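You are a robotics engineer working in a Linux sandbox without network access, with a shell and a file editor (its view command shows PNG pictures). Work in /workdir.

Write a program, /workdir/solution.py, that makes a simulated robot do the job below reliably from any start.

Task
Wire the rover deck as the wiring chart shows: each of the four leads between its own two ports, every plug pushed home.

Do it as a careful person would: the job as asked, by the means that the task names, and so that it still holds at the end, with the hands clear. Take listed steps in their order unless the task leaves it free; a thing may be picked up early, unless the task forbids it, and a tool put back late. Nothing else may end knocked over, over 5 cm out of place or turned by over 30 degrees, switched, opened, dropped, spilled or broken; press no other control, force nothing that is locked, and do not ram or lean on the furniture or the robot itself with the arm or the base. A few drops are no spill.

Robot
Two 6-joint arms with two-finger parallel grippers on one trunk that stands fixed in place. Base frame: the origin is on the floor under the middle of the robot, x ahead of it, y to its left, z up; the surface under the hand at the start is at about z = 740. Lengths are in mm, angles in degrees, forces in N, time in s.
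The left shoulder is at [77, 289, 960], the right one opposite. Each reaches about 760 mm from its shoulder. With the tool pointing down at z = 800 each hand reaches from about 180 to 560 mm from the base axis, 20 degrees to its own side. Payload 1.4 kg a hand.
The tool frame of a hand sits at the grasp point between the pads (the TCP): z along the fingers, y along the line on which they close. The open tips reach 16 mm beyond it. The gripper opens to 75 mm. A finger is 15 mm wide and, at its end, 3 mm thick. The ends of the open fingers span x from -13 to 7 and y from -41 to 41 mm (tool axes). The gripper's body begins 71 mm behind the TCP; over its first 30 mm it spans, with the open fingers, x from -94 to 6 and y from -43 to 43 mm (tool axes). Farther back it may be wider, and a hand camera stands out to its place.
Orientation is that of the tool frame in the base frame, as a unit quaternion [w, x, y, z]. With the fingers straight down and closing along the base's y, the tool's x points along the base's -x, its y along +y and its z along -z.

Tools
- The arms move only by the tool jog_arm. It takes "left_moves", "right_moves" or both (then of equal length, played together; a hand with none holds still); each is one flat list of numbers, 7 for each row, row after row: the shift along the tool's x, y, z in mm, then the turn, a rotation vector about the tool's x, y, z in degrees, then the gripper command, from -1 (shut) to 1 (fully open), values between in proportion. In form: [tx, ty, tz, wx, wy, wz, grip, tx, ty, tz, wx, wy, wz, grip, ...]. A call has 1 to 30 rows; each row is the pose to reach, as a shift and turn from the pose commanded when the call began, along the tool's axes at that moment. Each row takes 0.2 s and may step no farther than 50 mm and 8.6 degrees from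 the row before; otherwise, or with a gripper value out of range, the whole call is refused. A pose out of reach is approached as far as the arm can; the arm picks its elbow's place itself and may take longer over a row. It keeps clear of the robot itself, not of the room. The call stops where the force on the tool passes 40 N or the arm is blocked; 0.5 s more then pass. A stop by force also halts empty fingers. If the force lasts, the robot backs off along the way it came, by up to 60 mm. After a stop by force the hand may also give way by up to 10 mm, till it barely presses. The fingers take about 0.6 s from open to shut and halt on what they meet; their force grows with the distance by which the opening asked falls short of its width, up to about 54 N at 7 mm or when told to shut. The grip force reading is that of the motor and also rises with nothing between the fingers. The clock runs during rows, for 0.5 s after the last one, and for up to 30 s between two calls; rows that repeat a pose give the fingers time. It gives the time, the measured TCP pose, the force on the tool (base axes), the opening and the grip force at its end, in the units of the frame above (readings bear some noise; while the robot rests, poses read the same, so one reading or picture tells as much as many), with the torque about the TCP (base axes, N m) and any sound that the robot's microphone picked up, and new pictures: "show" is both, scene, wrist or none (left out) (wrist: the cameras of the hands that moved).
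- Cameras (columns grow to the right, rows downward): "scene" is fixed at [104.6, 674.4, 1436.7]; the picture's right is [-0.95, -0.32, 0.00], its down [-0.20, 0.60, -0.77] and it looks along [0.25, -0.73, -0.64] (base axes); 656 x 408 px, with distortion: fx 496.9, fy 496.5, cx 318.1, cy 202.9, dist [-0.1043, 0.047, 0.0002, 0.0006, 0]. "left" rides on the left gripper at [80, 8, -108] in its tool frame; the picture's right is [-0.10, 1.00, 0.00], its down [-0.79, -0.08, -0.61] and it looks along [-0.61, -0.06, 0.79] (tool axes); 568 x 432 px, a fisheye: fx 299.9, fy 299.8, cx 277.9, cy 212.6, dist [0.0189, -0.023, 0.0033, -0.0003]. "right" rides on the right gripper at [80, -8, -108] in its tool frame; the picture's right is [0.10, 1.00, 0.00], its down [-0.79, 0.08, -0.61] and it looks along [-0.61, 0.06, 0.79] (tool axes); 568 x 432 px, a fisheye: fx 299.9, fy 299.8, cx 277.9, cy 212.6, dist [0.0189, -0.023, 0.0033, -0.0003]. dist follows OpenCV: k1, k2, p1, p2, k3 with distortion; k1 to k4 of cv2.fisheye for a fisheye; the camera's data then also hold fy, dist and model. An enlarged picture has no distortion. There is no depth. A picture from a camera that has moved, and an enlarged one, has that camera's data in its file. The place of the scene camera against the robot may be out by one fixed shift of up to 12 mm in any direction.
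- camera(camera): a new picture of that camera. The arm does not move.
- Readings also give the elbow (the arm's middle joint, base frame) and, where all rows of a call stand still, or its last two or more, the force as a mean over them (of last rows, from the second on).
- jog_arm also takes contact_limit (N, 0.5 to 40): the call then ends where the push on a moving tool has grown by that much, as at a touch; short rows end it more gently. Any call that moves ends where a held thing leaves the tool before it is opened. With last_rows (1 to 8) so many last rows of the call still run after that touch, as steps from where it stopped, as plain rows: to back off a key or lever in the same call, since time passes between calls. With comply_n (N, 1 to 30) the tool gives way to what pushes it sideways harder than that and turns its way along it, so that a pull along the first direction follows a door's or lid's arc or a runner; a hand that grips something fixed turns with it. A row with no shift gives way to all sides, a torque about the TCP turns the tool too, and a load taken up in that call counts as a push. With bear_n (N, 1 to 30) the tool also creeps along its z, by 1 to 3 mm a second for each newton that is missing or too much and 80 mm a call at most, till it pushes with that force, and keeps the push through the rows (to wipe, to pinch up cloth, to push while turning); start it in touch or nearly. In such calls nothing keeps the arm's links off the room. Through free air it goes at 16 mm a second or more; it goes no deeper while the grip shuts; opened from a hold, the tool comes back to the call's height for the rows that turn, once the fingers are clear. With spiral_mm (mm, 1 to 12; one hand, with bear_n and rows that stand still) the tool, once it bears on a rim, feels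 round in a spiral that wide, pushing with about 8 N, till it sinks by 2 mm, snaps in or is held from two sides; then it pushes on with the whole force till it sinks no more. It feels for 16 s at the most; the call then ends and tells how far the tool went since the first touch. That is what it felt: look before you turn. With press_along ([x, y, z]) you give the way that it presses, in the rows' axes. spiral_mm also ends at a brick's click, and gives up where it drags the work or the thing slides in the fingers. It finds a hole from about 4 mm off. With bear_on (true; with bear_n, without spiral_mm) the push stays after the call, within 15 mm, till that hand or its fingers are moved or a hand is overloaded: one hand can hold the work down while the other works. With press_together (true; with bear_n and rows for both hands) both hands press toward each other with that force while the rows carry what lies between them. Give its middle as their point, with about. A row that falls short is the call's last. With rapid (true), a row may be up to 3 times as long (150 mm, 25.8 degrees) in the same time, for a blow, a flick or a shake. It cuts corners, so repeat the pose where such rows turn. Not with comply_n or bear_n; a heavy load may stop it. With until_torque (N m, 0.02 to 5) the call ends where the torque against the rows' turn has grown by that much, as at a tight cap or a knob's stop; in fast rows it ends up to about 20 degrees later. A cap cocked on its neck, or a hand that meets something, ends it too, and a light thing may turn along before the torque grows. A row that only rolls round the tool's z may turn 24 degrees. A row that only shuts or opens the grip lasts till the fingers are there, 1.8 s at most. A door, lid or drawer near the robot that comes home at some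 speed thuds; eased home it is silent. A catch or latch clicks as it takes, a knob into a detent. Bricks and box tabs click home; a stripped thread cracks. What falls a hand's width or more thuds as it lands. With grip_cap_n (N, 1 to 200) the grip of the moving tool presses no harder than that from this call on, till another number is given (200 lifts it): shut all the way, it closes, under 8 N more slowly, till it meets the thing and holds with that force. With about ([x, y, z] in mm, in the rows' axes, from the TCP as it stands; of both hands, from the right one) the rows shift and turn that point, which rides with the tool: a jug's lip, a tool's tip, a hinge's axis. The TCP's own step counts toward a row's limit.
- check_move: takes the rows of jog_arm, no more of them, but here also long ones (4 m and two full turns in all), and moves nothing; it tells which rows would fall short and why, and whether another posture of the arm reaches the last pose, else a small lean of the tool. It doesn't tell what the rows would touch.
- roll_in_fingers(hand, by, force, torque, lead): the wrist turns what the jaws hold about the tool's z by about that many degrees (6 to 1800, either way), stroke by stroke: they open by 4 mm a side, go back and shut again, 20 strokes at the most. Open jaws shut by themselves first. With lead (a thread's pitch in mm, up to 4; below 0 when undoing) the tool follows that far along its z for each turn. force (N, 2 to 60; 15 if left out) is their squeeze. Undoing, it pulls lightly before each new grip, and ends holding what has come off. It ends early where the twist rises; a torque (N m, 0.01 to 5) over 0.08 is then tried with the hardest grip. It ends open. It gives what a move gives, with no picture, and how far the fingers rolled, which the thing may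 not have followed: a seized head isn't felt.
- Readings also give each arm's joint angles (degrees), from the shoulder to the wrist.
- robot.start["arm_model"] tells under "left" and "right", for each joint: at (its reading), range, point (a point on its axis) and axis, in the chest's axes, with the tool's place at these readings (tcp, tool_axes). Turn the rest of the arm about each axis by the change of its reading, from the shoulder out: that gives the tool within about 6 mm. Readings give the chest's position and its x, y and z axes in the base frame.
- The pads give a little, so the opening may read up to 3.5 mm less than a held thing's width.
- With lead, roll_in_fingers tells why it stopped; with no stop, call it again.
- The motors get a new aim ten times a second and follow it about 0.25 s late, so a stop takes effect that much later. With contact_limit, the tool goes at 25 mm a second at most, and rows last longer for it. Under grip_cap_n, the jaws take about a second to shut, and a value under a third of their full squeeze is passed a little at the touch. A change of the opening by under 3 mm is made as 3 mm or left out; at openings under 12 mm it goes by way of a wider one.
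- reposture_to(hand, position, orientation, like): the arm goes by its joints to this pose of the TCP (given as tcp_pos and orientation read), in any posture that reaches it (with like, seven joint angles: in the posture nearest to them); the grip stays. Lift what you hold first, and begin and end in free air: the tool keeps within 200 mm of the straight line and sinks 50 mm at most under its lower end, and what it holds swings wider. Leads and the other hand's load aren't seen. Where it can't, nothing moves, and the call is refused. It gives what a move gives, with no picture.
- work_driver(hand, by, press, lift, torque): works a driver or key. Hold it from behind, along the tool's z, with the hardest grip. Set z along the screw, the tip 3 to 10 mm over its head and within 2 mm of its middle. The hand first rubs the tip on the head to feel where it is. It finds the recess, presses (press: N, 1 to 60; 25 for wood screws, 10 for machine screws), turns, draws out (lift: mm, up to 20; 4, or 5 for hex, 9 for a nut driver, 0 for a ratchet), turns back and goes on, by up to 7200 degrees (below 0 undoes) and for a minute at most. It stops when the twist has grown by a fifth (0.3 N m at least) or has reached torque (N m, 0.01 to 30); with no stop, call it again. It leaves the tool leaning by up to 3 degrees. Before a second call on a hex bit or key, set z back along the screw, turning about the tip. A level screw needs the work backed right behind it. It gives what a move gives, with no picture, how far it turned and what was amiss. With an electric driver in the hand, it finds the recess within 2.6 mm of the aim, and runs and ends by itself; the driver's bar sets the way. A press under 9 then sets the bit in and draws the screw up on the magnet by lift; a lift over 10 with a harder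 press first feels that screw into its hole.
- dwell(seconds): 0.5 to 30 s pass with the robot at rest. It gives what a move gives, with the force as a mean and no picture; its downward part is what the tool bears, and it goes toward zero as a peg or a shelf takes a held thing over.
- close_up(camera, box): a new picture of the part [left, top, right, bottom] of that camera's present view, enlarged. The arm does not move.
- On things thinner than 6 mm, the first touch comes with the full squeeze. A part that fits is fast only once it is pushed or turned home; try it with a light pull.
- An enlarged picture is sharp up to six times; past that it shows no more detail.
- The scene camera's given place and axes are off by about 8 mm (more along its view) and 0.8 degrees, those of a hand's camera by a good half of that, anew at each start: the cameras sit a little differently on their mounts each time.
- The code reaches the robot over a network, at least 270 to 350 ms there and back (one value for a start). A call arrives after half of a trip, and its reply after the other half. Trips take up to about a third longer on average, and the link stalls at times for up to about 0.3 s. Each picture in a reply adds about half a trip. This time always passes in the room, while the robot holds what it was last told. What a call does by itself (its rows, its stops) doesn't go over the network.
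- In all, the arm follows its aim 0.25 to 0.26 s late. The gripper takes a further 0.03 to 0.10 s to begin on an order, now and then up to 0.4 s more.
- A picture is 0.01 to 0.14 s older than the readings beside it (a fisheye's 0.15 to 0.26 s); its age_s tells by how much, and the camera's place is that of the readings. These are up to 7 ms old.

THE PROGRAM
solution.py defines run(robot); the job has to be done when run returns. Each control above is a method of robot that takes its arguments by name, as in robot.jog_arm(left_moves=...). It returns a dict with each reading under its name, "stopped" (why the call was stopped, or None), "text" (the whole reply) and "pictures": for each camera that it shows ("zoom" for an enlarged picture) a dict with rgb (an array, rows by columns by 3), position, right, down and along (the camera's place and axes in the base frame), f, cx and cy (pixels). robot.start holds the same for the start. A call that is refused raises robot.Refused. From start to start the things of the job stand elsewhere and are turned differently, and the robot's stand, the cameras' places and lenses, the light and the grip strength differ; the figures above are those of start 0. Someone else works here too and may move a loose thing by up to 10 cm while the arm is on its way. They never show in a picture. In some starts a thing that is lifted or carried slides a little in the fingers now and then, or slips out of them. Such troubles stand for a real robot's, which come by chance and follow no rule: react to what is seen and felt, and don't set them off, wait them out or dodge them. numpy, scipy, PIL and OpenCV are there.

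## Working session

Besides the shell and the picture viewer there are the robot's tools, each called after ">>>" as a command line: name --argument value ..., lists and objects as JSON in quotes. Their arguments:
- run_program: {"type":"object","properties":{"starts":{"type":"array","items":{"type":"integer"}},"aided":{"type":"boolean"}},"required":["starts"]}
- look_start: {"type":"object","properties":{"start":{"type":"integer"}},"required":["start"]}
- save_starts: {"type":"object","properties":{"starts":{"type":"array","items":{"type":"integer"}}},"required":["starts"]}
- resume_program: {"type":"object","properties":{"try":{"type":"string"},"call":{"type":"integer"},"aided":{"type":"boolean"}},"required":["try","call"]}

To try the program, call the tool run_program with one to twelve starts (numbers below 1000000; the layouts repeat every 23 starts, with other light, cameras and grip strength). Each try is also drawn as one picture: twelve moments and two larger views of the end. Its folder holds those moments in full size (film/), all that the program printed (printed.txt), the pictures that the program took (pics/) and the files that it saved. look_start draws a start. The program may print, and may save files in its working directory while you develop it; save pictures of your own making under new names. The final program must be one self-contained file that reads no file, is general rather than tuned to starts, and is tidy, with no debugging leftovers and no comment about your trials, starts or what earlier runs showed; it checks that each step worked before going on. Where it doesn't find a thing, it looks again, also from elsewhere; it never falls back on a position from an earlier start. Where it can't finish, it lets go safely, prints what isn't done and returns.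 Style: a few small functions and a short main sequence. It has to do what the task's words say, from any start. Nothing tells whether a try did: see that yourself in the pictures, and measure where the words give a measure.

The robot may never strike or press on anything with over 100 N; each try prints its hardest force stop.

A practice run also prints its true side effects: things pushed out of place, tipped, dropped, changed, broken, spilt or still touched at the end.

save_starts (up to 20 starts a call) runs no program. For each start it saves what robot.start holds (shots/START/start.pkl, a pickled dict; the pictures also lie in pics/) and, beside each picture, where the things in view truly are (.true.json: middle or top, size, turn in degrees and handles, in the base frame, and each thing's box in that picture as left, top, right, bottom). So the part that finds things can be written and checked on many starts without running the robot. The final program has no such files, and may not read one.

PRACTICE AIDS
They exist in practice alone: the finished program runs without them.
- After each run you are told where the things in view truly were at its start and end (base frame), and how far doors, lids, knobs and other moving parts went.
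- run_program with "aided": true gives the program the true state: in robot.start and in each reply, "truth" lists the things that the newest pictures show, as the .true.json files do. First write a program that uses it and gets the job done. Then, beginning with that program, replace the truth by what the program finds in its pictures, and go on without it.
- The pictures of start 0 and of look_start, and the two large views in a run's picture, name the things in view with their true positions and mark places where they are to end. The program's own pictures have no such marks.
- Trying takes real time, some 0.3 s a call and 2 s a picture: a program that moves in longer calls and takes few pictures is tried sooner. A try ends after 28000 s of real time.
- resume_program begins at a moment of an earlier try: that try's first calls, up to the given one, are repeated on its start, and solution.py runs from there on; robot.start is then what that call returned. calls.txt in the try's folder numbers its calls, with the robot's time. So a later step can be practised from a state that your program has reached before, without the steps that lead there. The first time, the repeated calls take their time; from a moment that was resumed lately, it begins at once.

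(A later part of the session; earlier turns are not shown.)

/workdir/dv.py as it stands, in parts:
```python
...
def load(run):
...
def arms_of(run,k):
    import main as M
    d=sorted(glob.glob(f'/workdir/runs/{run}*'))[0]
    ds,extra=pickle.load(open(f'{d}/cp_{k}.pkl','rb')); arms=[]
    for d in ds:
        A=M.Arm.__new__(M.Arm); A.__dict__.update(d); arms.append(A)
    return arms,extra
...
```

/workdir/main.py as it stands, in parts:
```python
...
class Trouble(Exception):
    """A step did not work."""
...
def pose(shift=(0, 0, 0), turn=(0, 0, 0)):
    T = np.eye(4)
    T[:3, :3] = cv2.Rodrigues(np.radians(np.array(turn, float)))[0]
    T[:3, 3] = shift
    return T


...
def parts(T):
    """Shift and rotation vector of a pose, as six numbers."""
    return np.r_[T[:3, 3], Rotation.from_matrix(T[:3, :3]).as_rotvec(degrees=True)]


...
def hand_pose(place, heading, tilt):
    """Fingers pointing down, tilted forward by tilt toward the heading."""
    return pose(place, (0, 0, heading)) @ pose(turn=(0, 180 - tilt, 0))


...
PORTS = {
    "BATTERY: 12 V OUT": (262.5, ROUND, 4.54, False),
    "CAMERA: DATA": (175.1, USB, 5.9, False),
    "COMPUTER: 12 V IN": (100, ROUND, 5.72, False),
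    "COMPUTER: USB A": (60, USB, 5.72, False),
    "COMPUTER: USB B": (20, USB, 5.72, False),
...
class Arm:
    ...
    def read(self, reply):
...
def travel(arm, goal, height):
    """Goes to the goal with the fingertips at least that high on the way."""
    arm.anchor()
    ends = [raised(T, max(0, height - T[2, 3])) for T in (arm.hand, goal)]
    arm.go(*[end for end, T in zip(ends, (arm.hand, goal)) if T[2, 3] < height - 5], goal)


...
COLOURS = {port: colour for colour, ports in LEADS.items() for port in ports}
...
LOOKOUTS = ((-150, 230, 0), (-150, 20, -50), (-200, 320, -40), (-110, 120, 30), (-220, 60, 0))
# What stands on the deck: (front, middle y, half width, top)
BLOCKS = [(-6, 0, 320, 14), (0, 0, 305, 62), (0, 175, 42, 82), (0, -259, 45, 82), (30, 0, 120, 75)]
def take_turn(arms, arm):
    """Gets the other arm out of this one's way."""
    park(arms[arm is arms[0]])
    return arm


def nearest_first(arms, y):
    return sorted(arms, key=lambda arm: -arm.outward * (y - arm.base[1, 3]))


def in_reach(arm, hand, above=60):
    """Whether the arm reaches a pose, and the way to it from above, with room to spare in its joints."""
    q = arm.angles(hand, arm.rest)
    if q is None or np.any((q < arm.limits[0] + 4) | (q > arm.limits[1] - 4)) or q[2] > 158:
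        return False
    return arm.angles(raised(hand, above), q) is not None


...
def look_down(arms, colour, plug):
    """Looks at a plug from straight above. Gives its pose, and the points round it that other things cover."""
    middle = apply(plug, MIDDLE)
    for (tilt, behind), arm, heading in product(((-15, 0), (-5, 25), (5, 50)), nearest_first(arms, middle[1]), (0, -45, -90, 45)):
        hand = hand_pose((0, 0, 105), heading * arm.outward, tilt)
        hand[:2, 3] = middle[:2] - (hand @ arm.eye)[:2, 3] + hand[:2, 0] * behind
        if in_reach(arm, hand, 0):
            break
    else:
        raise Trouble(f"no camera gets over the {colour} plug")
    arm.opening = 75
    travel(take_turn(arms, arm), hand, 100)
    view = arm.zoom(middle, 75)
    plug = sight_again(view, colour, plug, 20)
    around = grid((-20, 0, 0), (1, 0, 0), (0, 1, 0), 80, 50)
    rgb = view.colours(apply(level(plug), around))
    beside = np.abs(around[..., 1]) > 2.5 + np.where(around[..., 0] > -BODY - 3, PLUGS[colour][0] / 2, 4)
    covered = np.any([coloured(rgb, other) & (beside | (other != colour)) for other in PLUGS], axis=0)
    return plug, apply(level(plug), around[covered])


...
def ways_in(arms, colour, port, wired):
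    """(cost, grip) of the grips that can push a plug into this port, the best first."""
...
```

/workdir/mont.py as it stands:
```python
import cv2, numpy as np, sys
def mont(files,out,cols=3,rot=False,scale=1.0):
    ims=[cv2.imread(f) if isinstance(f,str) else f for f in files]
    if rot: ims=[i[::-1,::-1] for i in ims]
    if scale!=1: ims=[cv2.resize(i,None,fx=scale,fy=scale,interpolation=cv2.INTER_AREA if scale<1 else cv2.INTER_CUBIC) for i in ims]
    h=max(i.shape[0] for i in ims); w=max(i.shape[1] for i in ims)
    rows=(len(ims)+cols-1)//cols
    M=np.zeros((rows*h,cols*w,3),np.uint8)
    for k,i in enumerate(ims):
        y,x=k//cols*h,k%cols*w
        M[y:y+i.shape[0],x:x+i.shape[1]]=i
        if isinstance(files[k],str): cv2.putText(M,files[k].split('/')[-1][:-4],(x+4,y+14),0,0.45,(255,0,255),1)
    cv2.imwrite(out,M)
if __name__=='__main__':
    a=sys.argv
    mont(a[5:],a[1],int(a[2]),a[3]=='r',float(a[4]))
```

```bash
cd /workdir && cat src/g_work.py src/z_dev.py build.sh t8.py lg.sh
```

```text
# ---------------------------------------------------------------- handling a plug

CARRY = 62          # height of the fingertips on the way
HOME = -1.2         # a plug whose body is nearer to the port face than this is home


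def close_on(grip, widths):
    grip.arm.grip(0)
    log('width', grip.arm.width)  # DEV
    if not widths[0] < grip.arm.width < widths[1]:
        raise Trouble(f"the fingers did not close on the {grip.colour} plug alone")


def pick(grip, plug, exact):
    """Takes a plug off the table; if exact, flat by its sides. Gives where it lay."""
    arm, width = grip.arm, PLUGS[grip.colour][on_its_side(grip.colour, plug)]
    arm.opening = grip.opening
    travel(arm, raised(level(plug) @ grip.hand, 38), 90)
    for reach, heights in ((14, (30, 18, 12)), (6, (17, 7, -0.7))):
        plug = sight_again(arm.zoom(apply(plug, MIDDLE), 55 + reach), grip.colour, plug, reach)
        log('pick', parts(plug), 'hand', gap(level(plug) @ grip.hand, arm.hand)[:3])  # DEV
        arm.approach(*[raised(level(plug) @ grip.hand, height) for height in heights])
    log('down', gap(level(plug) @ grip.hand, arm.hand)[:3], arm.force)  # DEV
    close_on(grip, (width - 2, width + (0.3 if exact else 1.8)) if grip.on_body else (2, 9))
    arm.go(raised(arm.hand, CARRY - 15))
    return level(plug)


def plug_in_hand(view, arm, colour, held):
    """The plug's pose in the hand, which was about held."""
    hand = view.camera @ inv(arm.eye)
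    kept = fit_plug(view, colour, hand @ held, np.array([0.5, 0.3, 0.3, 1, 0.7, 0.7]), (0.8, 0.5, 0.4))
    moved = fit_plug(view, colour, hand @ held, np.array([2, 1, 2, 2, 5, 1.5]))
    plug, share = moved if moved[1] > kept[1] + 0.1 else kept
    log('held %.2f' % share, parts(inv(plug) @ hand), arm.width)  # DEV
    if share < 0.4 or arm.width < PLUGS[colour][0] - 3:
        raise Trouble(f"the {colour} plug has slipped")
    return inv(hand) @ plug


def let_go(grip):
    """Opens the fingers a little and draws them up and away."""
    grip.arm.grip(grip.opening)
    here = grip.arm.hand
    back = pose((-8, 0, 0)) if here[0, 3] > -50 and here[2, 3] > 20 else pose()
    grip.arm.go(back @ raised(here, 25), back @ back @ raised(here, 45))


def lay_down(grip, spot):
    hand = spot @ grip.hand
    travel(grip.arm, raised(hand, 15), CARRY)
    grip.arm.approach(raised(hand, 15), raised(hand, 8), raised(hand, 1.5))


def port_view(arm, port):
    """A close-up of a port with the labels beside it."""
    y = PORTS[port][0]
    return arm.zoom((0, y - np.sign(y) * 35 * (abs(y) > 200), PORT_HEIGHT), 135)


def hover(arm, port, hand):
    """Goes over a pose of the hand at a port, and learns the arm's errors there. Gives the view."""
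    for back, up in ((25, 55), (50, 75), (70, 45)):
        goal = pose((-back, 0, up)) @ hand
        travel(arm, goal, 70)
        if norm(gap(goal, arm.hand)[:3]) > 20:
            raise Trouble(f"the {arm.side} hand is held back")
        view = port_view(arm, port)
        if register(view, 9, 7):
            arm.learn(view)
            return view
    raise Trouble(f"the labels at {port} can't be read")


def at_port(arm, colour, held, port):
    """Where the held plug is seen to be from its port, and its pose in the hand."""
    view = port_view(arm, port)
    register(view, 5, 4)
    held = plug_in_hand(view, arm, colour, held)
    plug = inv(port_pose(port)) @ view.camera @ inv(arm.eye) @ held
    log('at', parts(plug), 'model', gap(port_pose(port), arm.hand @ held)[:3])  # DEV
    return plug, held


def press(arm, aims, **options):
    """Plays rows that press on a plug; they may well end in a stop. Tells whether it snapped."""
    try:
        arm.play(aims, **options)
    except Trouble:
        pass
    log('push', arm.heard)  # DEV
    return "snap" in arm.heard


def enter(arm, held, nose, aim):
    """Slides the nose lightly down over the hole, wagging, then wiggles it in under a growing push."""
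    def short(distance):
        return pose((-nose - distance, 0, 2)) @ aim @ inv(held)

    arm.approach(short(16), short(6), short(1.5))
    ahead, home = (arm.reach(pose((5, 0, 0)) @ arm.hand) - arm.q) / 5, arm.reach(aim @ inv(held))
    forward, left, up = (arm.pressing(arm.q, apply(held, (nose, 0, 0)), way) for way in np.eye(3))
    wag, bob = np.resize([0, 1, 0, -1], 17), np.resize([1, 0, -1, 0], 17)
    arm.play([arm.aim + ahead * (1.5 + 7 * i / 16) + 0.8 * left * wag[i] for i in range(17)])
    rows = [arm.aim + 2 * forward] + [arm.aim + 4 * forward + i / 4 * (left * wag[i] + up * bob[i] / 2) for i in range(17)]
    rows += [arm.aim + (home - arm.aim) * min(1, i / 3) + force * forward for i, force in enumerate((8, 13, 18, 18, 18, 13, 8, 3, 0))]
    return press(arm, rows)


def push_home(arm, colour, held, port, snapped=False):
    """Pushes harder and harder, till the plug has snapped in and its body is at the port."""
    for force in (26, 32, 37, 42, 46):
        forward = arm.pressing(arm.q, held[:3, 3], (1, 0, 0))
        ramp = [6, 12, 18, min(force, 33), force]
        again = snapped
        snapped |= press(arm, [arm.aim + forward * f for f in (*ramp, force, *ramp[::-1], 0)], rapid=True)
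        plug, held = at_port(arm, colour, held, port)
        if again or plug[0, 3] > (-1.6 if snapped else -0.3):
            return


def plug_in(arm, colour, port, held, wired):
    """Carries the held plug to its port and pushes it home."""
    nose = PLUGS[colour][2]
    held = plug_in_hand(arm.zoom(apply(arm.hand @ held, MIDDLE), 55), arm, colour, held)
    held = plug_in_hand(hover(arm, port, port_pose(port) @ inv(held)), arm, colour, held)
    arm.go(pose((-nose - 25, 0, 8)) @ port_pose(port) @ inv(held))
    for offset in (0, 2, -2, 0):
        arm.approach(*[pose((-nose - room, 0, 0)) @ port_pose(port) @ inv(held) for room in (22, 12, 6)])
        before = held
        plug, held = at_port(arm, colour, held, port)
        if not can_push(arm, colour, held @ pose((2, 0, 0)), port, wired):
            raise Trouble(f"the {colour} plug has slid in the fingers")
        miss = apply(plug @ inv(held) @ before, (nose, 0, 0)) + [6, -offset, -0.5]
        snapped = enter(arm, held, nose, pose(-miss) @ port_pose(port))
        plug, held = at_port(arm, colour, held, port)
        if snapped and plug[0, 3] > -1.6:
            return
        if snapped or plug[0, 3] > 1.2 - nose and norm(plug[1:3, 3]) < 3:
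            return push_home(arm, colour, held, port, snapped)
    raise Trouble(f"the {colour} plug does not enter {port}")


def inspect(arms, port, wired):
    """Looks down on a port, and notes in wired where the plug in it is."""
    colour, y = COLOURS[port], PORTS[port][0]
    arm, hand = next((arm, hand) for arm in nearest_first(arms, y) for tilt in (8, 20, 33)
                     for hand in [hand_pose((0, y, 50), 0, tilt)] if in_reach(arm, pose((-25, 0, 55)) @ hand, 20))
    arm.opening = 75
    view = hover(take_turn(arms, arm), port, hand)
    fits = [fit_plug(view, colour, port_pose(port) @ pose((-out, 0, 0)), np.array([3, 0.6, 0.3, 5, 4, 4]), pivot=(out, 0, 0))
            for out in range(0, PLUGS[colour][2] + 1, 3)]
    plug, share = max(fits, key=lambda fit: fit[1])
    log('inspect', port, '%.2f' % share, gap(port_pose(port), plug))  # DEV
    wired.pop(port, None)
    if share > 0.5:
        wired[port] = plug


def reseat(arms, port, wired):
    """Takes a plug that is part way in, and pushes it home."""
    grip = ways_in(arms, COLOURS[port], port, wired)[0][1]
    arm, hand, width = take_turn(arms, grip.arm), level(wired[port]) @ grip.hand, PLUGS[grip.colour][0]
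    log('RESEAT', port)  # DEV
    arm.opening = grip.opening
    hover(arm, port, hand)
    try:
        arm.approach(raised(hand, 30), raised(hand, 12), hand)
        close_on(grip, (width - 2, width + 1.8))
        push_home(arm, grip.colour, inv(arm.hand) @ wired[port], port)
    finally:
        let_go(grip)


def wire(grip, plug, port, spot, wired):
    """Puts the plug into the port, or lays it down on the spot."""
    arm = grip.arm
    log('JOB', grip.colour, port, parts(plug)[[0, 1, 3, 5]], arm.side, grip.back, grip.opening, parts(grip.hand)[3:], None if spot is None else parts(spot)[[0, 1, 3, 5]])  # DEV
    try:
        plug = pick(grip, plug, exact=spot is None)
        if spot is None:
            plug_in(arm, grip.colour, port, inv(grip.hand), wired)
        else:
            lay_down(grip, spot)
    except Trouble:
        if arm.opening == 0 and arm.width > 3 and arm.hand[2, 3] > 20:
            arm.go(pose((-25, 0, 0)) @ arm.hand)
            lay_down(grip, plug)
        raise
    finally:
        let_go(grip)


def wire_next(arms, wired):
    """Takes up the next loose plug, finishing a lead before it begins another."""
    colours = [c for c in LEADS if len(free_ports(c, wired)) == 1] or [c for c in LEADS if free_ports(c, wired)]
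    plugs, clutter = find_plugs(arms, colours, wired)
    for colour, plug, port in jobs(plugs, wired):
        plug, cover = look_down(arms, colour, plug)
        grip, spot = choose_grip(arms, colour, plug, port, wired, clutter, cover) or (None, None)
        if grip is not None:
            log('cover', len(cover), grip.covers(level(plug), cover))  # DEV
            take_turn(arms, grip.arm)
            try:
                return wire(grip, plug, port, spot, wired)
            finally:
                if spot is None:
                    inspect(arms, port, wired)
    raise Trouble("no loose plug can be taken")


def wire_all(arms, wired):
    troubles = 0  # DEV
    for turn in range(24):
        checkpoint(str(turn), arms, wired)  # DEV
        try:
            short = [port for port, plug in wired.items() if plug[0, 3] < HOME]
            if short:
                reseat(arms, short[0], wired)
                inspect(arms, short[0], wired)
            elif len(wired) < len(COLOURS):
                wire_next(arms, wired)
            else:
                for port in sorted(COLOURS, key=lambda port: PORTS[port][0]):
                    inspect(arms, port, wired)
                if len(wired) == len(COLOURS) and all(plug[0, 3] >= HOME for plug in wired.values()):
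                    break
        except Trouble as trouble:
            print("Trying again:", trouble)
            log('TROUBLE', trouble)  # DEV
            troubles += 1  # DEV
            if troubles > 4: break  # DEV
    for arm in arms:
        park(arm)


def run(robot):
    arms = [Arm(robot, side) for side in ("left", "right")]
    for arm in arms:
        park(arm)
    for arm in arms:
        get_bearings(arm)
        log(arm.errors)  # DEV
    wire_all(arms, {})




# ======================= development harness
import pickle as _pk, time as _time, traceback as _tb
np.set_printoptions(precision=2, suppress=True, linewidth=220)
_REC = []
def log(*a):
    with open('log.txt', 'a') as f: print(len(_REC), *a, file=f)
class _Rec:
    def __init__(s, robot): s.r = robot; s.start = robot.start; s.Refused = robot.Refused; s.npic = 0
    def __getattr__(s, name):
        def call(**kw):
            t = _time.time()
            r = getattr(s.r, name)(**kw)
            c = dict(r); c['pictures'] = {k: {a: b for a, b in p.items() if a != 'rgb'} for k, p in r.get('pictures', {}).items()}
            _REC.append((name, kw, c, _time.time() - t))
            if r.get('stopped') or 'heard' in r.get('text', '') or 'short' in r.get('text', ''): log('REPLY', r.get('stopped'), [l for l in r['text'].split('\n') if 'heard' in l or 'short' in l])
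            return r
        return call
def harness(f):
    def run(robot):
        t = _time.time()
        try: f(_Rec(robot))
        except Exception: log(_tb.format_exc()); raise
        finally:
            log('real time', _time.time() - t, 'cpu', _time.process_time(), {n: (sum(r[0] == n for r in _REC), round(sum(r[3] for r in _REC if r[0] == n))) for n in {r[0] for r in _REC}})
            _pk.dump(_FITS, open('fits.pkl', 'wb')); st = dict(robot.start); _pk.dump((st, _REC), open('rec.pkl', 'wb'))
    return run

import base64 as _b64, copy as _copy
def checkpoint(name, arms, extra=None):
    out = []
    for A in arms:
        d = dict(A.__dict__); d.pop('robot'); l = dict(d.pop('lens').__dict__); l['rgb'] = l['rgb'].shape; d['_lens'] = l; out.append(d)
    _pk.dump((out, extra), open(f'cp_{name}.pkl', 'wb')); log('CHECKPOINT', name)
def restore(robot):
    ds, extra = _pk.loads(_b64.b64decode(_STATE)); arms = []
    for d in ds:
        A = Arm.__new__(Arm); l = d.pop('_lens'); A.__dict__.update(d); A.robot = robot; A.anchored = None
        A.lens = View.__new__(View); l['rgb'] = np.zeros(l['rgb'], np.float32); A.lens.__dict__.update(l); arms.append(A)
    return arms, extra

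_FITS = []
_fit_plug = fit_plug
def fit_plug(view, colour, guess, slack, *a, **k):
    out = _fit_plug(view, colour, guess, slack, *a, **k); _FITS.append((len(_REC) - 1, view.camera.copy(), colour, guess, slack, out)); return out
cat src/[a-y]_*.py > full_src.py
grep -v '# DEV$' full_src.py > main.py
if [ "$1" = final ]; then cp main.py solution.py; else cat full_src.py src/z_dev.py $1 > solution.py; fi
if [ -n "$2" ]; then echo "_STATE = '$(base64 -w0 $2)'" >> solution.py; fi
from dv import *
from main import *
import time
arms,_=arms_of('020_start1',0)
print(arms[0].base[:3,3], arms[0].limits)
for c,port,y,hs in (('green','COMPUTER: SERIAL',0,(55,88,125)),('blue','CAMERA: DATA',175,(-55,-88,-125,180))):
  for x,roll in ((-20,0),(-33,0),(-70,0),(-100,90)):
    row=[]
    for h in hs:
        t=time.time(); w=choose_grip(arms,c,lying(c,(x,y),h,roll),port,{},np.zeros((0,3)),np.zeros((0,3)))
        if w is None: row.append('none'); continue
        g=w[0].hand; z=g[:3,2]
        row.append('%s b%d t%d l%d %s%s'%(w[0].arm.side[0],w[0].back,round(np.degrees(np.arcsin(z[0]))),round(np.degrees(np.arctan2(z[1],-z[2]))),'B' if g[0,0]>0 else '','' if w[1] is None else '%s %.1fs'%(parts(w[1])[[0,1,3,5]].round(),time.time()-t)))
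    print(c,y,x,row)
for A in arms:
  for tilt,behind in ((-15,0),(-5,25),(5,50)):
    r=[]
    for x,y in ((-20,0),(-20,250),(-120,100),(-250,100),(-250,-30)):
        s=''
        for heading in (0,-45,-90,45):
            hand=hand_pose((0,0,105),heading*A.outward,tilt); hand[:2,3]=np.array([x,y*A.outward])-(hand@A.eye)[:2,3]+hand[:2,0]*behind
            s+='01'[int(in_reach(A,hand,0))]
        r.append(s)
    print(A.side,tilt,r)
# usage: sh lg.sh NNN_startS [grep-pattern] [width]
cat runs/$1*/log.txt | sed 's/  */ /g; s/\[ /[/g; s/ \]/]/g; s/\.\([0-9]\)[0-9]\b/.\1/g; s/ ; the commanded pose is now the measured one//; s/; the commanded pose is now the measured one//; s/COMPUTER: //' | grep -E "${2:-.}" | cut -c1-${3:-130}
```

```bash
cd /workdir && sh build.sh full.py && cat > t9.py <<'EOF'
from dv import *
from main import *
arms,_=arms_of('020_start1',0)
print(arms[0].base[:3,3], arms[0].limits, parts(arms[0].eye))
A=arms[0]
for z in (105,80):
  for tilt,behind in ((-15,0),(-5,25),(5,50),(15,60),(15,85),(25,75),(25,110),(33,120)):
    r=[]
    for x,y in ((-20,0),(-20,120),(-20,250),(-60,0),(-120,100),(-120,-30),(-250,100),(-250,-30)):
        s=''
        for heading in (0,-45,-90,45):
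            hand=hand_pose((0,0,z),heading*A.outward,tilt); hand[:2,3]=np.array([x,y*A.outward])-(hand@A.eye)[:2,3]+hand[:2,0]*behind
            s+='01'[int(in_reach(A,hand,0))]
        r.append(s)
    hand=hand_pose((0,0,z),0,tilt); cam=hand@A.eye
    print(z,tilt,behind,r, 'cam',cam[:3,3].round(), 'look', np.degrees(np.arctan2(cam[0,2],-cam[2,2])).round(), hand[:2,0].round(2))
EOF
python3 t9.py; cat dv.py; cat full.py res.py
```

```text
[-502.31  -50.83 -740.  ] [[-148.  -88.    2.  -88.    2. -118.]
 [ 173.  118.  175.   88.  178.  118.]] [  70.55    5.5  -116.36  -28.5   -31.35   91.66]
105 -15 0 ['0000', '0000', '0000', '0000', '0000', '0000', '1011', '0001'] cam [-38.   6. 236.] look 23.0 [-0.97  0.  ]
105 -5 25 ['0000', '0000', '0000', '0000', '0001', '0000', '1111', '0001'] cam [-60.   6. 227.] look 33.0 [-1.  0.]
105 5 50 ['0000', '0000', '0010', '0000', '1111', '0000', '1111', '1011'] cam [-80.   6. 215.] look 43.0 [-1.  0.]
105 15 60 ['0000', '0000', '1111', '0000', '1111', '0000', '1111', '1111'] cam [-98.   6. 199.] look 53.0 [-0.97  0.  ]
105 15 85 ['0000', '0000', '1111', '0000', '1111', '0000', '1111', '1111'] cam [-98.   6. 199.] look 53.0 [-0.97  0.  ]
105 25 75 ['0000', '1110', '1111', '0000', '1111', '0000', '1111', '1111'] cam [-113.    6.  181.] look 63.0 [-0.91  0.  ]
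105 25 110 ['0000', '1110', '1111', '0100', '1111', '1110', '1111', '1111'] cam [-113.    6.  181.] look 63.0 [-0.91  0.  ]
105 33 120 ['0100', '1111', '1111', '1110', '1111', '1110', '1111', '1110'] cam [-123.    6.  164.] look 71.0 [-0.84  0.  ]
80 -15 0 ['0000', '0000', '0000', '0000', '0001', '0000', '1011', '0001'] cam [-38.   6. 211.] look 23.0 [-0.97  0.  ]
80 -5 25 ['0000', '0000', '0010', '0000', '0001', '0000', '1111', '0001'] cam [-60.   6. 202.] look 33.0 [-1.  0.]
80 5 50 ['0000', '0000', '0011', '0000', '1111', '0000', '1111', '1111'] cam [-80.   6. 190.] look 43.0 [-1.  0.]
80 15 60 ['0000', '0000', '1111', '0000', '1111', '0000', '1111', '1111'] cam [-98.   6. 174.] look 53.0 [-0.97  0.  ]
80 15 85 ['0000', '0010', '1111', '0000', '1111', '0000', '1111', '1111'] cam [-98.   6. 174.] look 53.0 [-0.97  0.  ]
80 25 75 ['0000', '1110', '1111', '0000', '1111', '0110', '1111', '1111'] cam [-113.    6.  156.] look 63.0 [-0.91  0.  ]
80 25 110 ['0000', '1111', '1111', '0110', '1111', '1110', '1111', '1111'] cam [-113.    6.  156.] look 63.0 [-0.91  0.  ]
80 33 120 ['0100', '1111', '1111', '1110', '1111', '1110', '1111', '1111'] cam [-123.    6.  139.] look 71.0 [-0.84  0.  ]
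import sys, glob, json, pickle, re
import numpy as np, cv2
np.set_printoptions(precision=2, suppress=True, linewidth=220)
from mont import mont
def load(run):
    d=sorted(glob.glob(f'/workdir/runs/{run}*'))[0] if '/' not in run else run
    st,rec=pickle.load(open(d+'/rec.pkl','rb'))
    files={}
    for f in sorted(glob.glob(d+'/pics/*.png'),key=lambda f:int(f.split('/')[-1].split('_')[0])):
        n,c=f.split('/')[-1][:-4].split('_'); 
        if int(n)>0: files.setdefault(c,[]).append(f)
    for name,kw,r,t in rec:
        for c,p in r['pictures'].items(): p['file']=files[c].pop(0)
    return st,rec
def pic(p):
    q=dict(p); q['rgb']=cv2.imread(p['file'])[...,::-1].copy(); return q
class Replay:
    class Refused(Exception): pass
    def __init__(s,run): s.start,s.rec=load(run); s.n=0
    def __getattr__(s,name):
        def call(**kw):
            n,k,r,t=s.rec[s.n]; s.n+=1
            assert n==name,(n,name,s.n)
            r=dict(r); r['pictures']={c:pic(p) for c,p in r['pictures'].items()}; return r
        return call
def drawfit(v,c,plug,size=380,half=24):
    import main as M
    im=np.clip(v.rgb,0,255).astype(np.uint8)[...,::-1].copy()
    pm=v.f[0]/np.linalg.norm(M.apply(plug,M.MIDDLE)-v.camera[:3,3]); mid=v.project(M.apply(plug,M.MIDDLE-[3,0,0])); k=size/(2*half*pm)
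    A=np.array([[-k,0,size/2+k*mid[0]],[0,-k,size/2+k*mid[1]]])
    out=cv2.warpAffine(im,A,(size,size),flags=cv2.INTER_CUBIC)
    m=cv2.warpAffine(M.coloured(v.rgb,c).astype(np.uint8),A,(size,size),flags=cv2.INTER_NEAREST)>0; out[~m]=out[~m]*0.7
    p,n=M.outline(v,plug,M.plug_shape(c)); px=v.project(M.apply(plug,p)); e=px+M.colour_edges(v,c,px,n,round(0.8*pm)+1)[:,None]*n
    for a,b in zip(px,e):
        cv2.circle(out,tuple(np.int32((A@[*a,1])*8)),8,(255,255,255),-1,cv2.LINE_AA,3)
        if np.isfinite(b).all(): cv2.circle(out,tuple(np.int32((A@[*b,1])*8)),8,(255,0,255),-1,cv2.LINE_AA,3)
    return out
def arms_of(run,k):
    import main as M
    d=sorted(glob.glob(f'/workdir/runs/{run}*'))[0]
    ds,extra=pickle.load(open(f'{d}/cp_{k}.pkl','rb')); arms=[]
    for d in ds:
        A=M.Arm.__new__(M.Arm); A.__dict__.update(d); arms.append(A)
    return arms,extra
def view_of(rec,A,n):
    k=n-1
    while A.side+'_tcp_pos' not in rec[k][2]: k-=1
    A.read(rec[k][2]); return A.seen(pic(list(rec[n-1][2]['pictures'].values())[0]))
_run = run
@harness
def run(robot):
    _run(robot)
    robot.jog_arm(left_moves=[0,0,0,0,0,0,0],show='both')
@harness
def run(robot):
    arms, wired = restore(robot)
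    wire_all(arms, wired)
    robot.jog_arm(left_moves=[0,0,0,0,0,0,0],show='both')
```

```bash
cd /workdir && python3 - <<'EOF'
import re
p='src/f_plan.py'; s=open(p).read()
old=s[s.index('    for (tilt, behind), arm, heading in product'):s.index('    arm.opening = 75\n    travel(take_turn(arms, arm), hand, 100)')]
new='''    for (tilt, behind), arm, heading in product(OVERHEAD, nearest_first(arms, middle[1]), (0, -45, -90, 45)):
        hand = hand_pose((0, 0, 95), heading * arm.outward, tilt)
        hand[:2, 3] = middle[:2] - (hand @ arm.eye)[:2, 3] + hand[:2, 0] * behind
        if in_reach(arm, hand, 0):
            break
    else:
        raise Trouble(f"no camera gets over the {colour} plug")
'''
s=s.replace(old,new)
s=s.replace('''# What stands on the deck''','''# How a hand looks down on a plug: (its tilt, how far its camera stays behind the plug)
OVERHEAD = ((-15, 0), (-5, 25), (5, 50), (15, 75), (25, 110), (33, 140), (40, 180))
# What stands on the deck''')
open(p,'w').write(s)
EOF
sh build.sh full.py; cat > t9.py <<'EOF'
from dv import *
from main import *
import pickle
for run in ('020_start1','020_start3','020_start2'):
  try: arms,_=arms_of(run,0)
  except Exception as e: print(run,e); continue
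  for shift in (0,):
    print(run, arms[0].base[:3,3])
    for x in (-15,-60,-120,-200,-280):
        r=[]
        for y in (-300,-200,-100,-50,0,50,100,200,300):
            middle=np.array([x,y,6])
            for (tilt, behind), arm, heading in product(OVERHEAD, nearest_first(arms, middle[1]), (0, -45, -90, 45)):
                hand = hand_pose((0, 0, 95), heading * arm.outward, tilt)
                hand[:2, 3] = middle[:2] - (hand @ arm.eye)[:2, 3] + hand[:2, 0] * behind
                if in_reach(arm, hand, 0): r.append('%s%d/%d'%(arm.side[0],tilt,heading)); break
            else: r.append('--')
        print(x,r)
    r=[]
    for port in COLOURS:
        y=PORTS[port][0]
        r.append(next(('%s%d'%(arm.side[0], tilt) for arm in nearest_first(arms, y) for tilt in (8, 20, 33) for hand in [hand_pose((0, y, 50), 0, tilt)] if in_reach(arm, pose((-25, 0, 55)) @ hand, 20)),'--'))
        r[-1]+=' '+str(len(ways_in(arms,COLOURS[port],port,COLOURS))//4)
    print(r)
EOF
python3 t9.py; python3 - <<'EOF'
import json,glob
for s in range(23):
    f=glob.glob(f'/workdir/shots/{s}/pics/*scene.true.json')
    if f:
        t=json.load(open(f[0]))
        if s==0: print(str(t)[:600])
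EOF
```

```text
020_start1 [-502.31  -50.83 -740.  ]
-15 ['r-15/-90', 'r-15/-90', 'r5/-90', 'r15/0', 'r25/0', 'l25/-45', 'l25/0', 'l15/0', 'l-5/-90']
-60 ['r-15/-90', 'r-15/-90', 'r-15/-90', 'r-5/-90', 'r5/-90', 'r15/-90', 'l15/0', 'l-5/-90', 'l-15/-90']
-120 ['r-15/-45', 'r-15/-45', 'r-15/-90', 'r-15/-90', 'r-15/45', 'r-15/45', 'l-15/45', 'l-15/-90', 'l-15/-90']
-200 ['r-15/0', 'r-15/0', 'r-15/0', 'r-15/0', 'l-15/45', 'l-15/45', 'l-15/45', 'l-15/0', 'l-15/0']
-280 ['r-15/0', 'r-15/0', 'r-15/0', 'r-15/0', 'l-15/45', 'l-15/0', 'l-15/0', 'l-15/0', 'l-15/0']
['l8 4', 'l20 7', 'l20 3', 'l33 7', 'r20 5', 'r8 4', 'r8 4', 'r8 3']
020_start3 [-482.49  -97.73 -740.  ]
-15 ['r-15/-90', 'r-5/-90', 'r5/-90', 'l15/-45', 'l5/-90', 'l-5/-90', 'l-15/-90', 'l-15/-90', 'l-15/-45']
-60 ['r-15/-90', 'r-15/-90', 'r-15/45', 'l-5/45', 'l-15/45', 'l-15/-90', 'l-15/-90', 'l-15/-45', 'l-15/-45']
-120 ['r-15/0', 'r-15/0', 'r-15/45', 'l-15/45', 'l-15/-90', 'l-15/0', 'l-15/0', 'l-15/0', 'l-15/0']
-200 ['r-15/0', 'r-15/0', 'r-15/0', 'l-15/0', 'l-15/0', 'l-15/0', 'l-15/0', 'l-15/0', 'l-15/0']
-280 ['r-15/0', 'r-15/0', 'r-15/0', 'l-15/0', 'l-15/0', 'l-15/0', 'l-15/0', 'l-15/0', 'l-15/0']
['l8 4', 'l8 4', 'l8 3', 'l8 8', 'l8 8', 'r8 6', 'r8 8', 'r8 3']
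020_start2 [-481.69  -23.33 -740.  ]
-15 ['r-15/-90', 'r-5/-90', 'r5/-90', 'r15/-90', 'l5/-90', 'l-5/-90', 'l-15/-90', 'l-15/-90', 'l-15/-90']
-60 ['r-15/-90', 'r-15/-90', 'r-15/45', 'l-15/45', 'l-15/45', 'l-15/-90', 'l-15/-90', 'l-15/-45', 'l-15/-45']
-120 ['r-15/0', 'r-15/-90', 'r-15/45', 'r-15/45', 'l-15/-90', 'l-15/0', 'l-15/0', 'l-15/0', 'l-15/0']
-200 ['r-15/0', 'r-15/0', 'r-15/0', 'r-15/0', 'l-15/0', 'l-15/0', 'l-15/0', 'l-15/0', 'l-15/0']
-280 ['r-15/0', 'r-15/0', 'r-15/0', 'r-15/0', 'l-15/0', 'l-15/0', 'l-15/0', 'l-15/0', 'l-15/0']
['l8 4', 'l8 4', 'l8 3', 'l8 8', 'l8 8', 'r8 6', 'r20 8', 'r8 3']
{'time_s': 0.0, 'things': [{'name': 'red deck lead', 'centre': [283.0, 155.0, 743.0], 'corners': [[252.0, 69.0, 746.0], [298.0, 65.0, 746.0], [304.0, 225.0, 742.0], [270.0, 226.0, 742.0]], 'top_z': 746.0, 'box': [285, 266, 344, 344]}, {'name': 'red plug', 'centre': [250.0, 48.0, 746.0], 'size': [13.0, 13.0, 46.0], 'yaw': 175.0, 'tilt': 90, 'foot_top_z': [740.0, 753.0], 'box': [342, 257, 354, 275]}, {'name': 'red plug', 'centre': [296.0, 44.0, 746.0], 'size': [13.0, 13.0, 46.0], 'yaw': 175.0, 'tilt': 90, 'foot_top_z': [740.0, 753.0], 'box': [319, 250, 331, 267]}, {'name': 'blue deck lead', 'cen
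```

>>> run_program --starts '[4,7,9,10]'

```text
start 4: the program crashed; ended at 135 s after 66 calls; force stops 0; side effects: none; picture: runs/024_start4/film.png
truly, at the start (base frame, mm): red deck lead middle [322.0, 87.0, 743.0]; red plug middle [282.0, -17.0, 746.0], turned 171.0 degrees; red plug middle [327.0, -24.0, 746.0], turned 171.0 degrees; blue deck lead middle [369.0, 180.0, 743.0]; blue plug middle [385.0, 69.0, 746.0], turned -162.0 degrees; blue plug middle [428.0, 85.0, 746.0], turned -160.0 degrees; green deck lead middle [456.0, -276.0, 743.0]; green plug middle [382.0, -189.0, 746.0], turned 28.0 degrees; green plug middle [423.0, -167.0, 746.0], turned 28.0 degrees; yellow deck lead middle [316.0, -301.0, 743.0]; yellow plug middle [259.0, -192.0, 747.0], turned 17.0 degrees; yellow plug middle [303.0, -179.0, 747.0], turned 17.0 degrees
truly, at the end (base frame, mm): red deck lead middle [322.0, 87.0, 743.0]; red plug middle [282.0, -17.0, 746.0], turned 171.0 degrees; red plug middle [327.0, -24.0, 746.0], turned 171.0 degrees; blue deck lead middle [369.0, 180.0, 743.0]; blue plug middle [385.0, 69.0, 746.0], turned -162.0 degrees; blue plug middle [428.0, 85.0, 746.0], turned -160.0 degrees; green deck lead middle [456.0, -276.0, 743.0]; green plug middle [382.0, -189.0, 746.0], turned 28.0 degrees; green plug middle [423.0, -167.0, 746.0], turned 28.0 degrees; yellow deck lead middle [316.0, -301.0, 743.0]; yellow plug middle [259.0, -192.0, 747.0], turned 17.0 degrees; yellow plug middle [303.0, -179.0, 747.0], turned 17.0 degrees; wiring chart middle [771.0, -27.0, 873.0], turned -91.0 degrees; gps receiver middle [410.0, 470.0, 748.0], turned -90.0 degrees
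truly, parts that move: teal mailer right inner wall turns from 90 (shut) to 0 (open) degrees: 0 at the start, 0 to 0 on the way, 0 at the end; teal mailer right wall top turns from 90 (shut) to 0 (open) degrees: 0 at the start, 0 to 0 on the way, 0 at the end; teal mailer right front ear turns from 90 (shut) to 0 (open) degrees: -0 at the start, -0 to -0 on the way, -0 at the end
Traceback (most recent call last):
  File "solution.py", line 1182, in run
    try: f(_Rec(robot))
         ~^^^^^^^^^^^^^
  File "solution.py", line 1209, in run
    _run(robot)
    ~~~~^^^^^^^
  File "solution.py", line 1157, in run
    wire_all(arms, {})
    ~~~~~~~~^^^^^^^^^^
  File "solution.py", line 1135, in wire_all
    wire_next(arms, wired)
    ~~~~~~~~~^^^^^^^^^^^^^
  File "solution.py", line 1118, in wire_next
    return wire(grip, plug, port, spot, wired)
  File "solution.py", line 1093, in wire
    plug = pick(grip, plug, exact=spot is None)
  File "solution.py", line 929, in pick
    arm, width = grip.arm, PLUGS[grip.colour][on_its_side(grip.colour, plug)]
                           ~~~~~~~~~~~~~~~~~~^^^^^^^^^^^^^^^^^^^^^^^^^^^^^^^^
TypeError: tuple indices must be integers or slices, not numpy.bool

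start 7: the program crashed; ended at 142 s after 76 calls; force stops 0; side effects: none; picture: runs/024_start7/film.png
truly, at the start (base frame, mm): red deck lead middle [238.0, 107.0, 742.0]; red plug middle [275.0, 2.0, 746.0], turned -148.0 degrees; red plug middle [314.0, 26.0, 746.0], turned -148.0 degrees; blue deck lead middle [390.0, 119.0, 743.0]; blue plug middle [408.0, 8.0, 746.0], turned -159.0 degrees; blue plug middle [451.0, 25.0, 746.0], turned -159.0 degrees; green deck lead middle [402.0, -199.0, 744.0]; green plug middle [413.0, -85.0, 746.0], turned -19.0 degrees; green plug middle [459.0, -99.0, 746.0], turned -17.0 degrees; yellow deck lead middle [358.0, -169.0, 743.0]; yellow plug middle [291.0, -68.0, 747.0], turned 20.0 degrees; yellow plug middle [331.0, -47.0, 747.0], turned 20.0 degrees
truly, at the end (base frame, mm): red deck lead middle [238.0, 107.0, 742.0]; red plug middle [275.0, 2.0, 746.0], turned -148.0 degrees; red plug middle [314.0, 26.0, 746.0], turned -148.0 degrees; blue deck lead middle [390.0, 119.0, 743.0]; blue plug middle [408.0, 8.0, 746.0], turned -159.0 degrees; blue plug middle [451.0, 25.0, 746.0], turned -159.0 degrees; green deck lead middle [349.0, -178.0, 746.0]; green plug middle [411.0, -84.0, 746.0], turned -37.0 degrees; green plug middle [376.0, -75.0, 747.0], turned -13.0 degrees; yellow deck lead middle [358.0, -169.0, 743.0]; yellow plug middle [291.0, -68.0, 747.0], turned 20.0 degrees; yellow plug middle [331.0, -47.0, 747.0], turned 20.0 degrees; wiring chart middle [752.0, 33.0, 873.0], turned -84.0 degrees
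truly, parts that move: teal mailer right inner wall turns from 90 (shut) to 0 (open) degrees: 0 at the start, 0 to 0 on the way, 0 at the end; teal mailer right wall top turns from 90 (shut) to 0 (open) degrees: 0 at the start, 0 to 0 on the way, 0 at the end; teal mailer right front ear turns from 90 (shut) to 0 (open) degrees: -0 at the start, -0 to -0 on the way, -0 at the end
Traceback (most recent call last):
  File "solution.py", line 1182, in run
    try: f(_Rec(robot))
         ~^^^^^^^^^^^^^
  File "solution.py", line 1209, in run
    _run(robot)
    ~~~~^^^^^^^
  File "solution.py", line 1157, in run
    wire_all(arms, {})
    ~~~~~~~~^^^^^^^^^^
  File "solution.py", line 1135, in wire_all
    wire_next(arms, wired)
    ~~~~~~~~~^^^^^^^^^^^^^
  File "solution.py", line 1118, in wire_next
    return wire(grip, plug, port, spot, wired)
  File "solution.py", line 1093, in wire
    plug = pick(grip, plug, exact=spot is None)
  File "solution.py", line 929, in pick
    arm, width = grip.arm, PLUGS[grip.colour][on_its_side(grip.colour, plug)]
                           ~~~~~~~~~~~~~~~~~~^^^^^^^^^^^^^^^^^^^^^^^^^^^^^^^^
TypeError: tuple indices must be integers or slices, not numpy.bool

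start 9: the program crashed; ended at 97 s after 52 calls; force stops 0; side effects: none; picture: runs/024_start9/film.png
truly, at the start (base frame, mm): red deck lead middle [325.0, 275.0, 743.0]; red plug middle [265.0, 180.0, 746.0], turned 160.0 degrees; red plug middle [308.0, 164.0, 746.0], turned 160.0 degrees; blue deck lead middle [411.0, 345.0, 743.0]; blue plug middle [401.0, 234.0, 746.0], turned -173.0 degrees; blue plug middle [447.0, 239.0, 746.0], turned -173.0 degrees; green deck lead middle [476.0, -2.0, 743.0]; green plug middle [394.0, 77.0, 746.0], turned 34.0 degrees; green plug middle [432.0, 103.0, 746.0], turned 34.0 degrees; yellow deck lead middle [253.0, -135.0, 743.0]; yellow plug middle [290.0, -18.0, 747.0], turned -28.0 degrees; yellow plug middle [330.0, -40.0, 747.0], turned -28.0 degrees; wiring chart middle [726.0, 168.0, 873.0], turned -86.0 degrees
truly, at the end (base frame, mm): red deck lead middle [325.0, 275.0, 743.0]; red plug middle [265.0, 180.0, 746.0], turned 160.0 degrees; red plug middle [308.0, 164.0, 746.0], turned 160.0 degrees; blue deck lead middle [411.0, 345.0, 743.0]; blue plug middle [401.0, 234.0, 746.0], turned -173.0 degrees; blue plug middle [447.0, 239.0, 746.0], turned -173.0 degrees; green deck lead middle [476.0, -2.0, 743.0]; green plug middle [394.0, 77.0, 746.0], turned 34.0 degrees; green plug middle [432.0, 103.0, 746.0], turned 34.0 degrees; yellow deck lead middle [253.0, -135.0, 743.0]; yellow plug middle [290.0, -18.0, 747.0], turned -28.0 degrees; yellow plug middle [330.0, -40.0, 747.0], turned -28.0 degrees; wiring chart middle [726.0, 168.0, 873.0], turned -86.0 degrees
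truly, parts that move: teal mailer right inner wall turns from 90 (shut) to 0 (open) degrees: 0 at the start, 0 to 0 on the way, 0 at the end
Traceback (most recent call last):
  File "solution.py", line 1182, in run
    try: f(_Rec(robot))
         ~^^^^^^^^^^^^^
  File "solution.py", line 1209, in run
    _run(robot)
    ~~~~^^^^^^^
  File "solution.py", line 1157, in run
    wire_all(arms, {})
    ~~~~~~~~^^^^^^^^^^
  File "solution.py", line 1135, in wire_all
    wire_next(arms, wired)
    ~~~~~~~~~^^^^^^^^^^^^^
  File "solution.py", line 1118, in wire_next
    return wire(grip, plug, port, spot, wired)
  File "solution.py", line 1093, in wire
    plug = pick(grip, plug, exact=spot is None)
  File "solution.py", line 929, in pick
    arm, width = grip.arm, PLUGS[grip.colour][on_its_side(grip.colour, plug)]
                           ~~~~~~~~~~~~~~~~~~^^^^^^^^^^^^^^^^^^^^^^^^^^^^^^^^
TypeError: tuple indices must be integers or slices, not numpy.bool

start 10: the program crashed; ended at 138 s after 70 calls; force stops 0; side effects: none; picture: runs/024_start10/film.png
truly, at the start (base frame, mm): red deck lead middle [359.0, 195.0, 743.0]; red plug middle [306.0, 97.0, 746.0], turned 163.0 degrees; red plug middle [350.0, 84.0, 746.0], turned 163.0 degrees; blue deck lead middle [440.0, 148.0, 743.0]; blue plug middle [438.0, 37.0, 746.0], turned -169.0 degrees; blue plug middle [483.0, 46.0, 746.0], turned -169.0 degrees; green deck lead middle [440.0, -289.0, 743.0]; green plug middle [455.0, -174.0, 746.0], turned -18.0 degrees; green plug middle [498.0, -192.0, 746.0], turned -22.0 degrees; yellow deck lead middle [400.0, -189.0, 743.0]; yellow plug middle [414.0, -68.0, 747.0], turned -15.0 degrees; yellow plug middle [458.0, -81.0, 747.0],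 turned -18.0 degrees
truly, at the end (base frame, mm): red deck lead middle [359.0, 195.0, 743.0]; red plug middle [306.0, 97.0, 746.0], turned 163.0 degrees; red plug middle [350.0, 84.0, 746.0], turned 163.0 degrees; blue deck lead middle [440.0, 148.0, 743.0]; blue plug middle [438.0, 37.0, 746.0], turned -169.0 degrees; blue plug middle [483.0, 46.0, 746.0], turned -169.0 degrees; green deck lead middle [413.0, -286.0, 743.0]; green plug middle [456.0, -176.0, 746.0], turned -28.0 degrees; green plug middle [504.0, -219.0, 746.0], turned -45.0 degrees; yellow deck lead middle [399.0, -189.0, 743.0]; yellow plug middle [414.0, -68.0, 747.0], turned -15.0 degrees; yellow plug middle [458.0, -81.0, 747.0], turned -18.0 degrees; gps receiver middle [460.0, 470.0, 748.0], turned -90.0 degrees; teal mailer right inner wall middle [424.0, 567.0, 741.0], turned to 0.0 degrees (shut 90.0, open 0.0); teal mailer right wall top middle [424.0, 599.0, 741.0], turned to 0.0 degrees (shut 90.0, open 0.0); teal mailer right front ear middle [341.0, 641.0, 741.0], turned to -0.0 degrees (shut 90.0, open 0.0)
truly, parts that move: teal mailer right inner wall turns from 90 (shut) to 0 (open) degrees: 0 at the start, 0 to 0 on the way, 0 at the end; teal mailer right wall top turns from 90 (shut) to 0 (open) degrees: 0 at the start, 0 to 0 on the way, 0 at the end; teal mailer right front ear turns from 90 (shut) to 0 (open) degrees: -0 at the start, -0 to -0 on the way, -0 at the end
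Traceback (most recent call last):
  File "solution.py", line 1182, in run
    try: f(_Rec(robot))
         ~^^^^^^^^^^^^^
  File "solution.py", line 1209, in run
    _run(robot)
    ~~~~^^^^^^^
  File "solution.py", line 1157, in run
    wire_all(arms, {})
    ~~~~~~~~^^^^^^^^^^
  File "solution.py", line 1135, in wire_all
    wire_next(arms, wired)
    ~~~~~~~~~^^^^^^^^^^^^^
  File "solution.py", line 1118, in wire_next
    return wire(grip, plug, port, spot, wired)
  File "solution.py", line 1095, in wire
    plug_in(arm, grip.colour, port, inv(grip.hand), wired)
    ~~~~~~~^^^^^^^^^^^^^^^^^^^^^^^^^^^^^^^^^^^^^^^^^^^^^^^
  File "solution.py", line 1048, in plug_in
    snapped = enter(arm, held, nose, pose(-miss) @ port_pose(port))
  File "solution.py", line 1020, in enter
    return press(arm, rows)
  File "solution.py", line 1001, in press
    arm.play(aims, **options)
    ~~~~~~~~^^^^^^^^^^^^^^^^^
  File "solution.py", line 347, in play
    reply = self.robot.jog_arm(**{self.side + "_moves": [float(x) for x in rows]}, **options)
  File "solution.py", line 1173, in call
    r = getattr(s.r, name)(**kw)
Refused: row 20 steps farther than a row can; nothing moved
```

```bash
cd /workdir && sh lg.sh 024_start10 . 150 | grep -v '^ ' | head -40;  sh lg.sh 024_start7 . 150 | grep -v '^ ' | head -30; git log --oneline 2>/dev/null | head -3; ls old 2>/dev/null; grep -n "def enter" -A22 runs/023_start3/*.py 2>/dev/null | head -60
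```

```text
21 [7.4 -18.1 -0.5 -1.6 -0.1 0.5 0.2 -0.9 -0.3 0.2 -0.8 -0.9 1.0 0.1 -0.5 -0.2 -0.0 -0.0]
38 [10.9 27.3 2.3 0.3 0.8 -1.1 1.8 0.7 2.2 -0.3 -0.2 -0.5 0.3 -0.1 -0.1 0.0 0.7 0.1]
38 CHECKPOINT 0
50 cover 0 0
50 JOB green DRIVER: SERIAL [-30.9 -131.3 -1.0 68.5] right 21 30 [0. 147. 0.] None
52 pick [-28.6 -132.6 2.3 0.9 -0.2 68.1] hand [-2.4 0.3 36.1]
54 pick [-29.2 -133.0 2.5 0.7 -0.3 68.2] hand [0.5 -1.2 14.1]
55 down [-0.2 -0.0 1.4] [0.9 -0.6 3.2]
56 width 11.0
58 held 0.7 [-20. -0.0 -4.2 0.6 147. 0.1] 11.0
60 reg 16
60 held 0.8 [-20.0 0.0 -4.2 0.7 146.8 -0.0] 11.0
63 reg 8
63 held 0.8 [-20.0 -0.0 -4.2 1.0 146.7 -0.0] 11.0
63 at [-21.6 1.2 1.3 -0.3 -0.4 -0.1] model [-21.2 -0.8 -0.2]
69 reg 20
69 inspect DRIVER: SERIAL 0.0 [-13.4 0.2 -0.0 0.0 -0.1 -0.6]
69 Traceback (most recent call last):
Refused: row 20 steps farther than a row can; nothing moved
69 real time 155.63717770576477 cpu 6.583354158 {'close_up': (29, 37), 'camera': (3, 4), 'reposture_to': (2, 2), 'jog_arm': (35, 105)}
21 [5.3 -8.8 1.8 -1. -0.1 0.0 -0.5 -0.8 1.1 -0.1 -0.6 -0.7 0.5 0.2 -0.4 -0.1 -0.0 -0.0]
38 [8.4 -4.5 -1.0 1.6 -0.4 -1.7 -0.5 1.4 -1.5 -0.3 -1.3 -0.8 0.6 -0.3 -0.4 -0.2 0.2 -0.0]
38 CHECKPOINT 0
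50 cover 0 0
50 JOB green DRIVER: SERIAL [-19.4 -35.6 -0.4 73.7] right 19 23 [-3.8 146.5 -12.8] [-101.3 -11.4 0. 75.]
52 pick [-18.8 -36.4 4.3 -0.0 -0.5 73.1] hand [-1.3 0.8 37.4]
54 pick [-18.5 -37.3 5.0 -0.2 -0.4 73.0] hand [-0.8 0.5 11.5]
55 down [-0.9 -0.9 1.1] [-1.8 -1.9 6.1]
56 width 11.2
61 CHECKPOINT 1
74 cover 0 0
74 JOB blue CAMERA: DATA [-23.6 61.4 -0.2 -68.7] left 19 28 [3.8 146.5 12.8] [-101.3 11.4 0. -75.]
76 Traceback (most recent call last):
TypeError: tuple indices must be integers or slices, not numpy.bool
76 real time 147.34679079055786 cpu 7.890127972 {'close_up': (34, 42), 'jog_arm': (36, 88), 'camera': (4, 5), 'reposture_to': (2, 2)}
```

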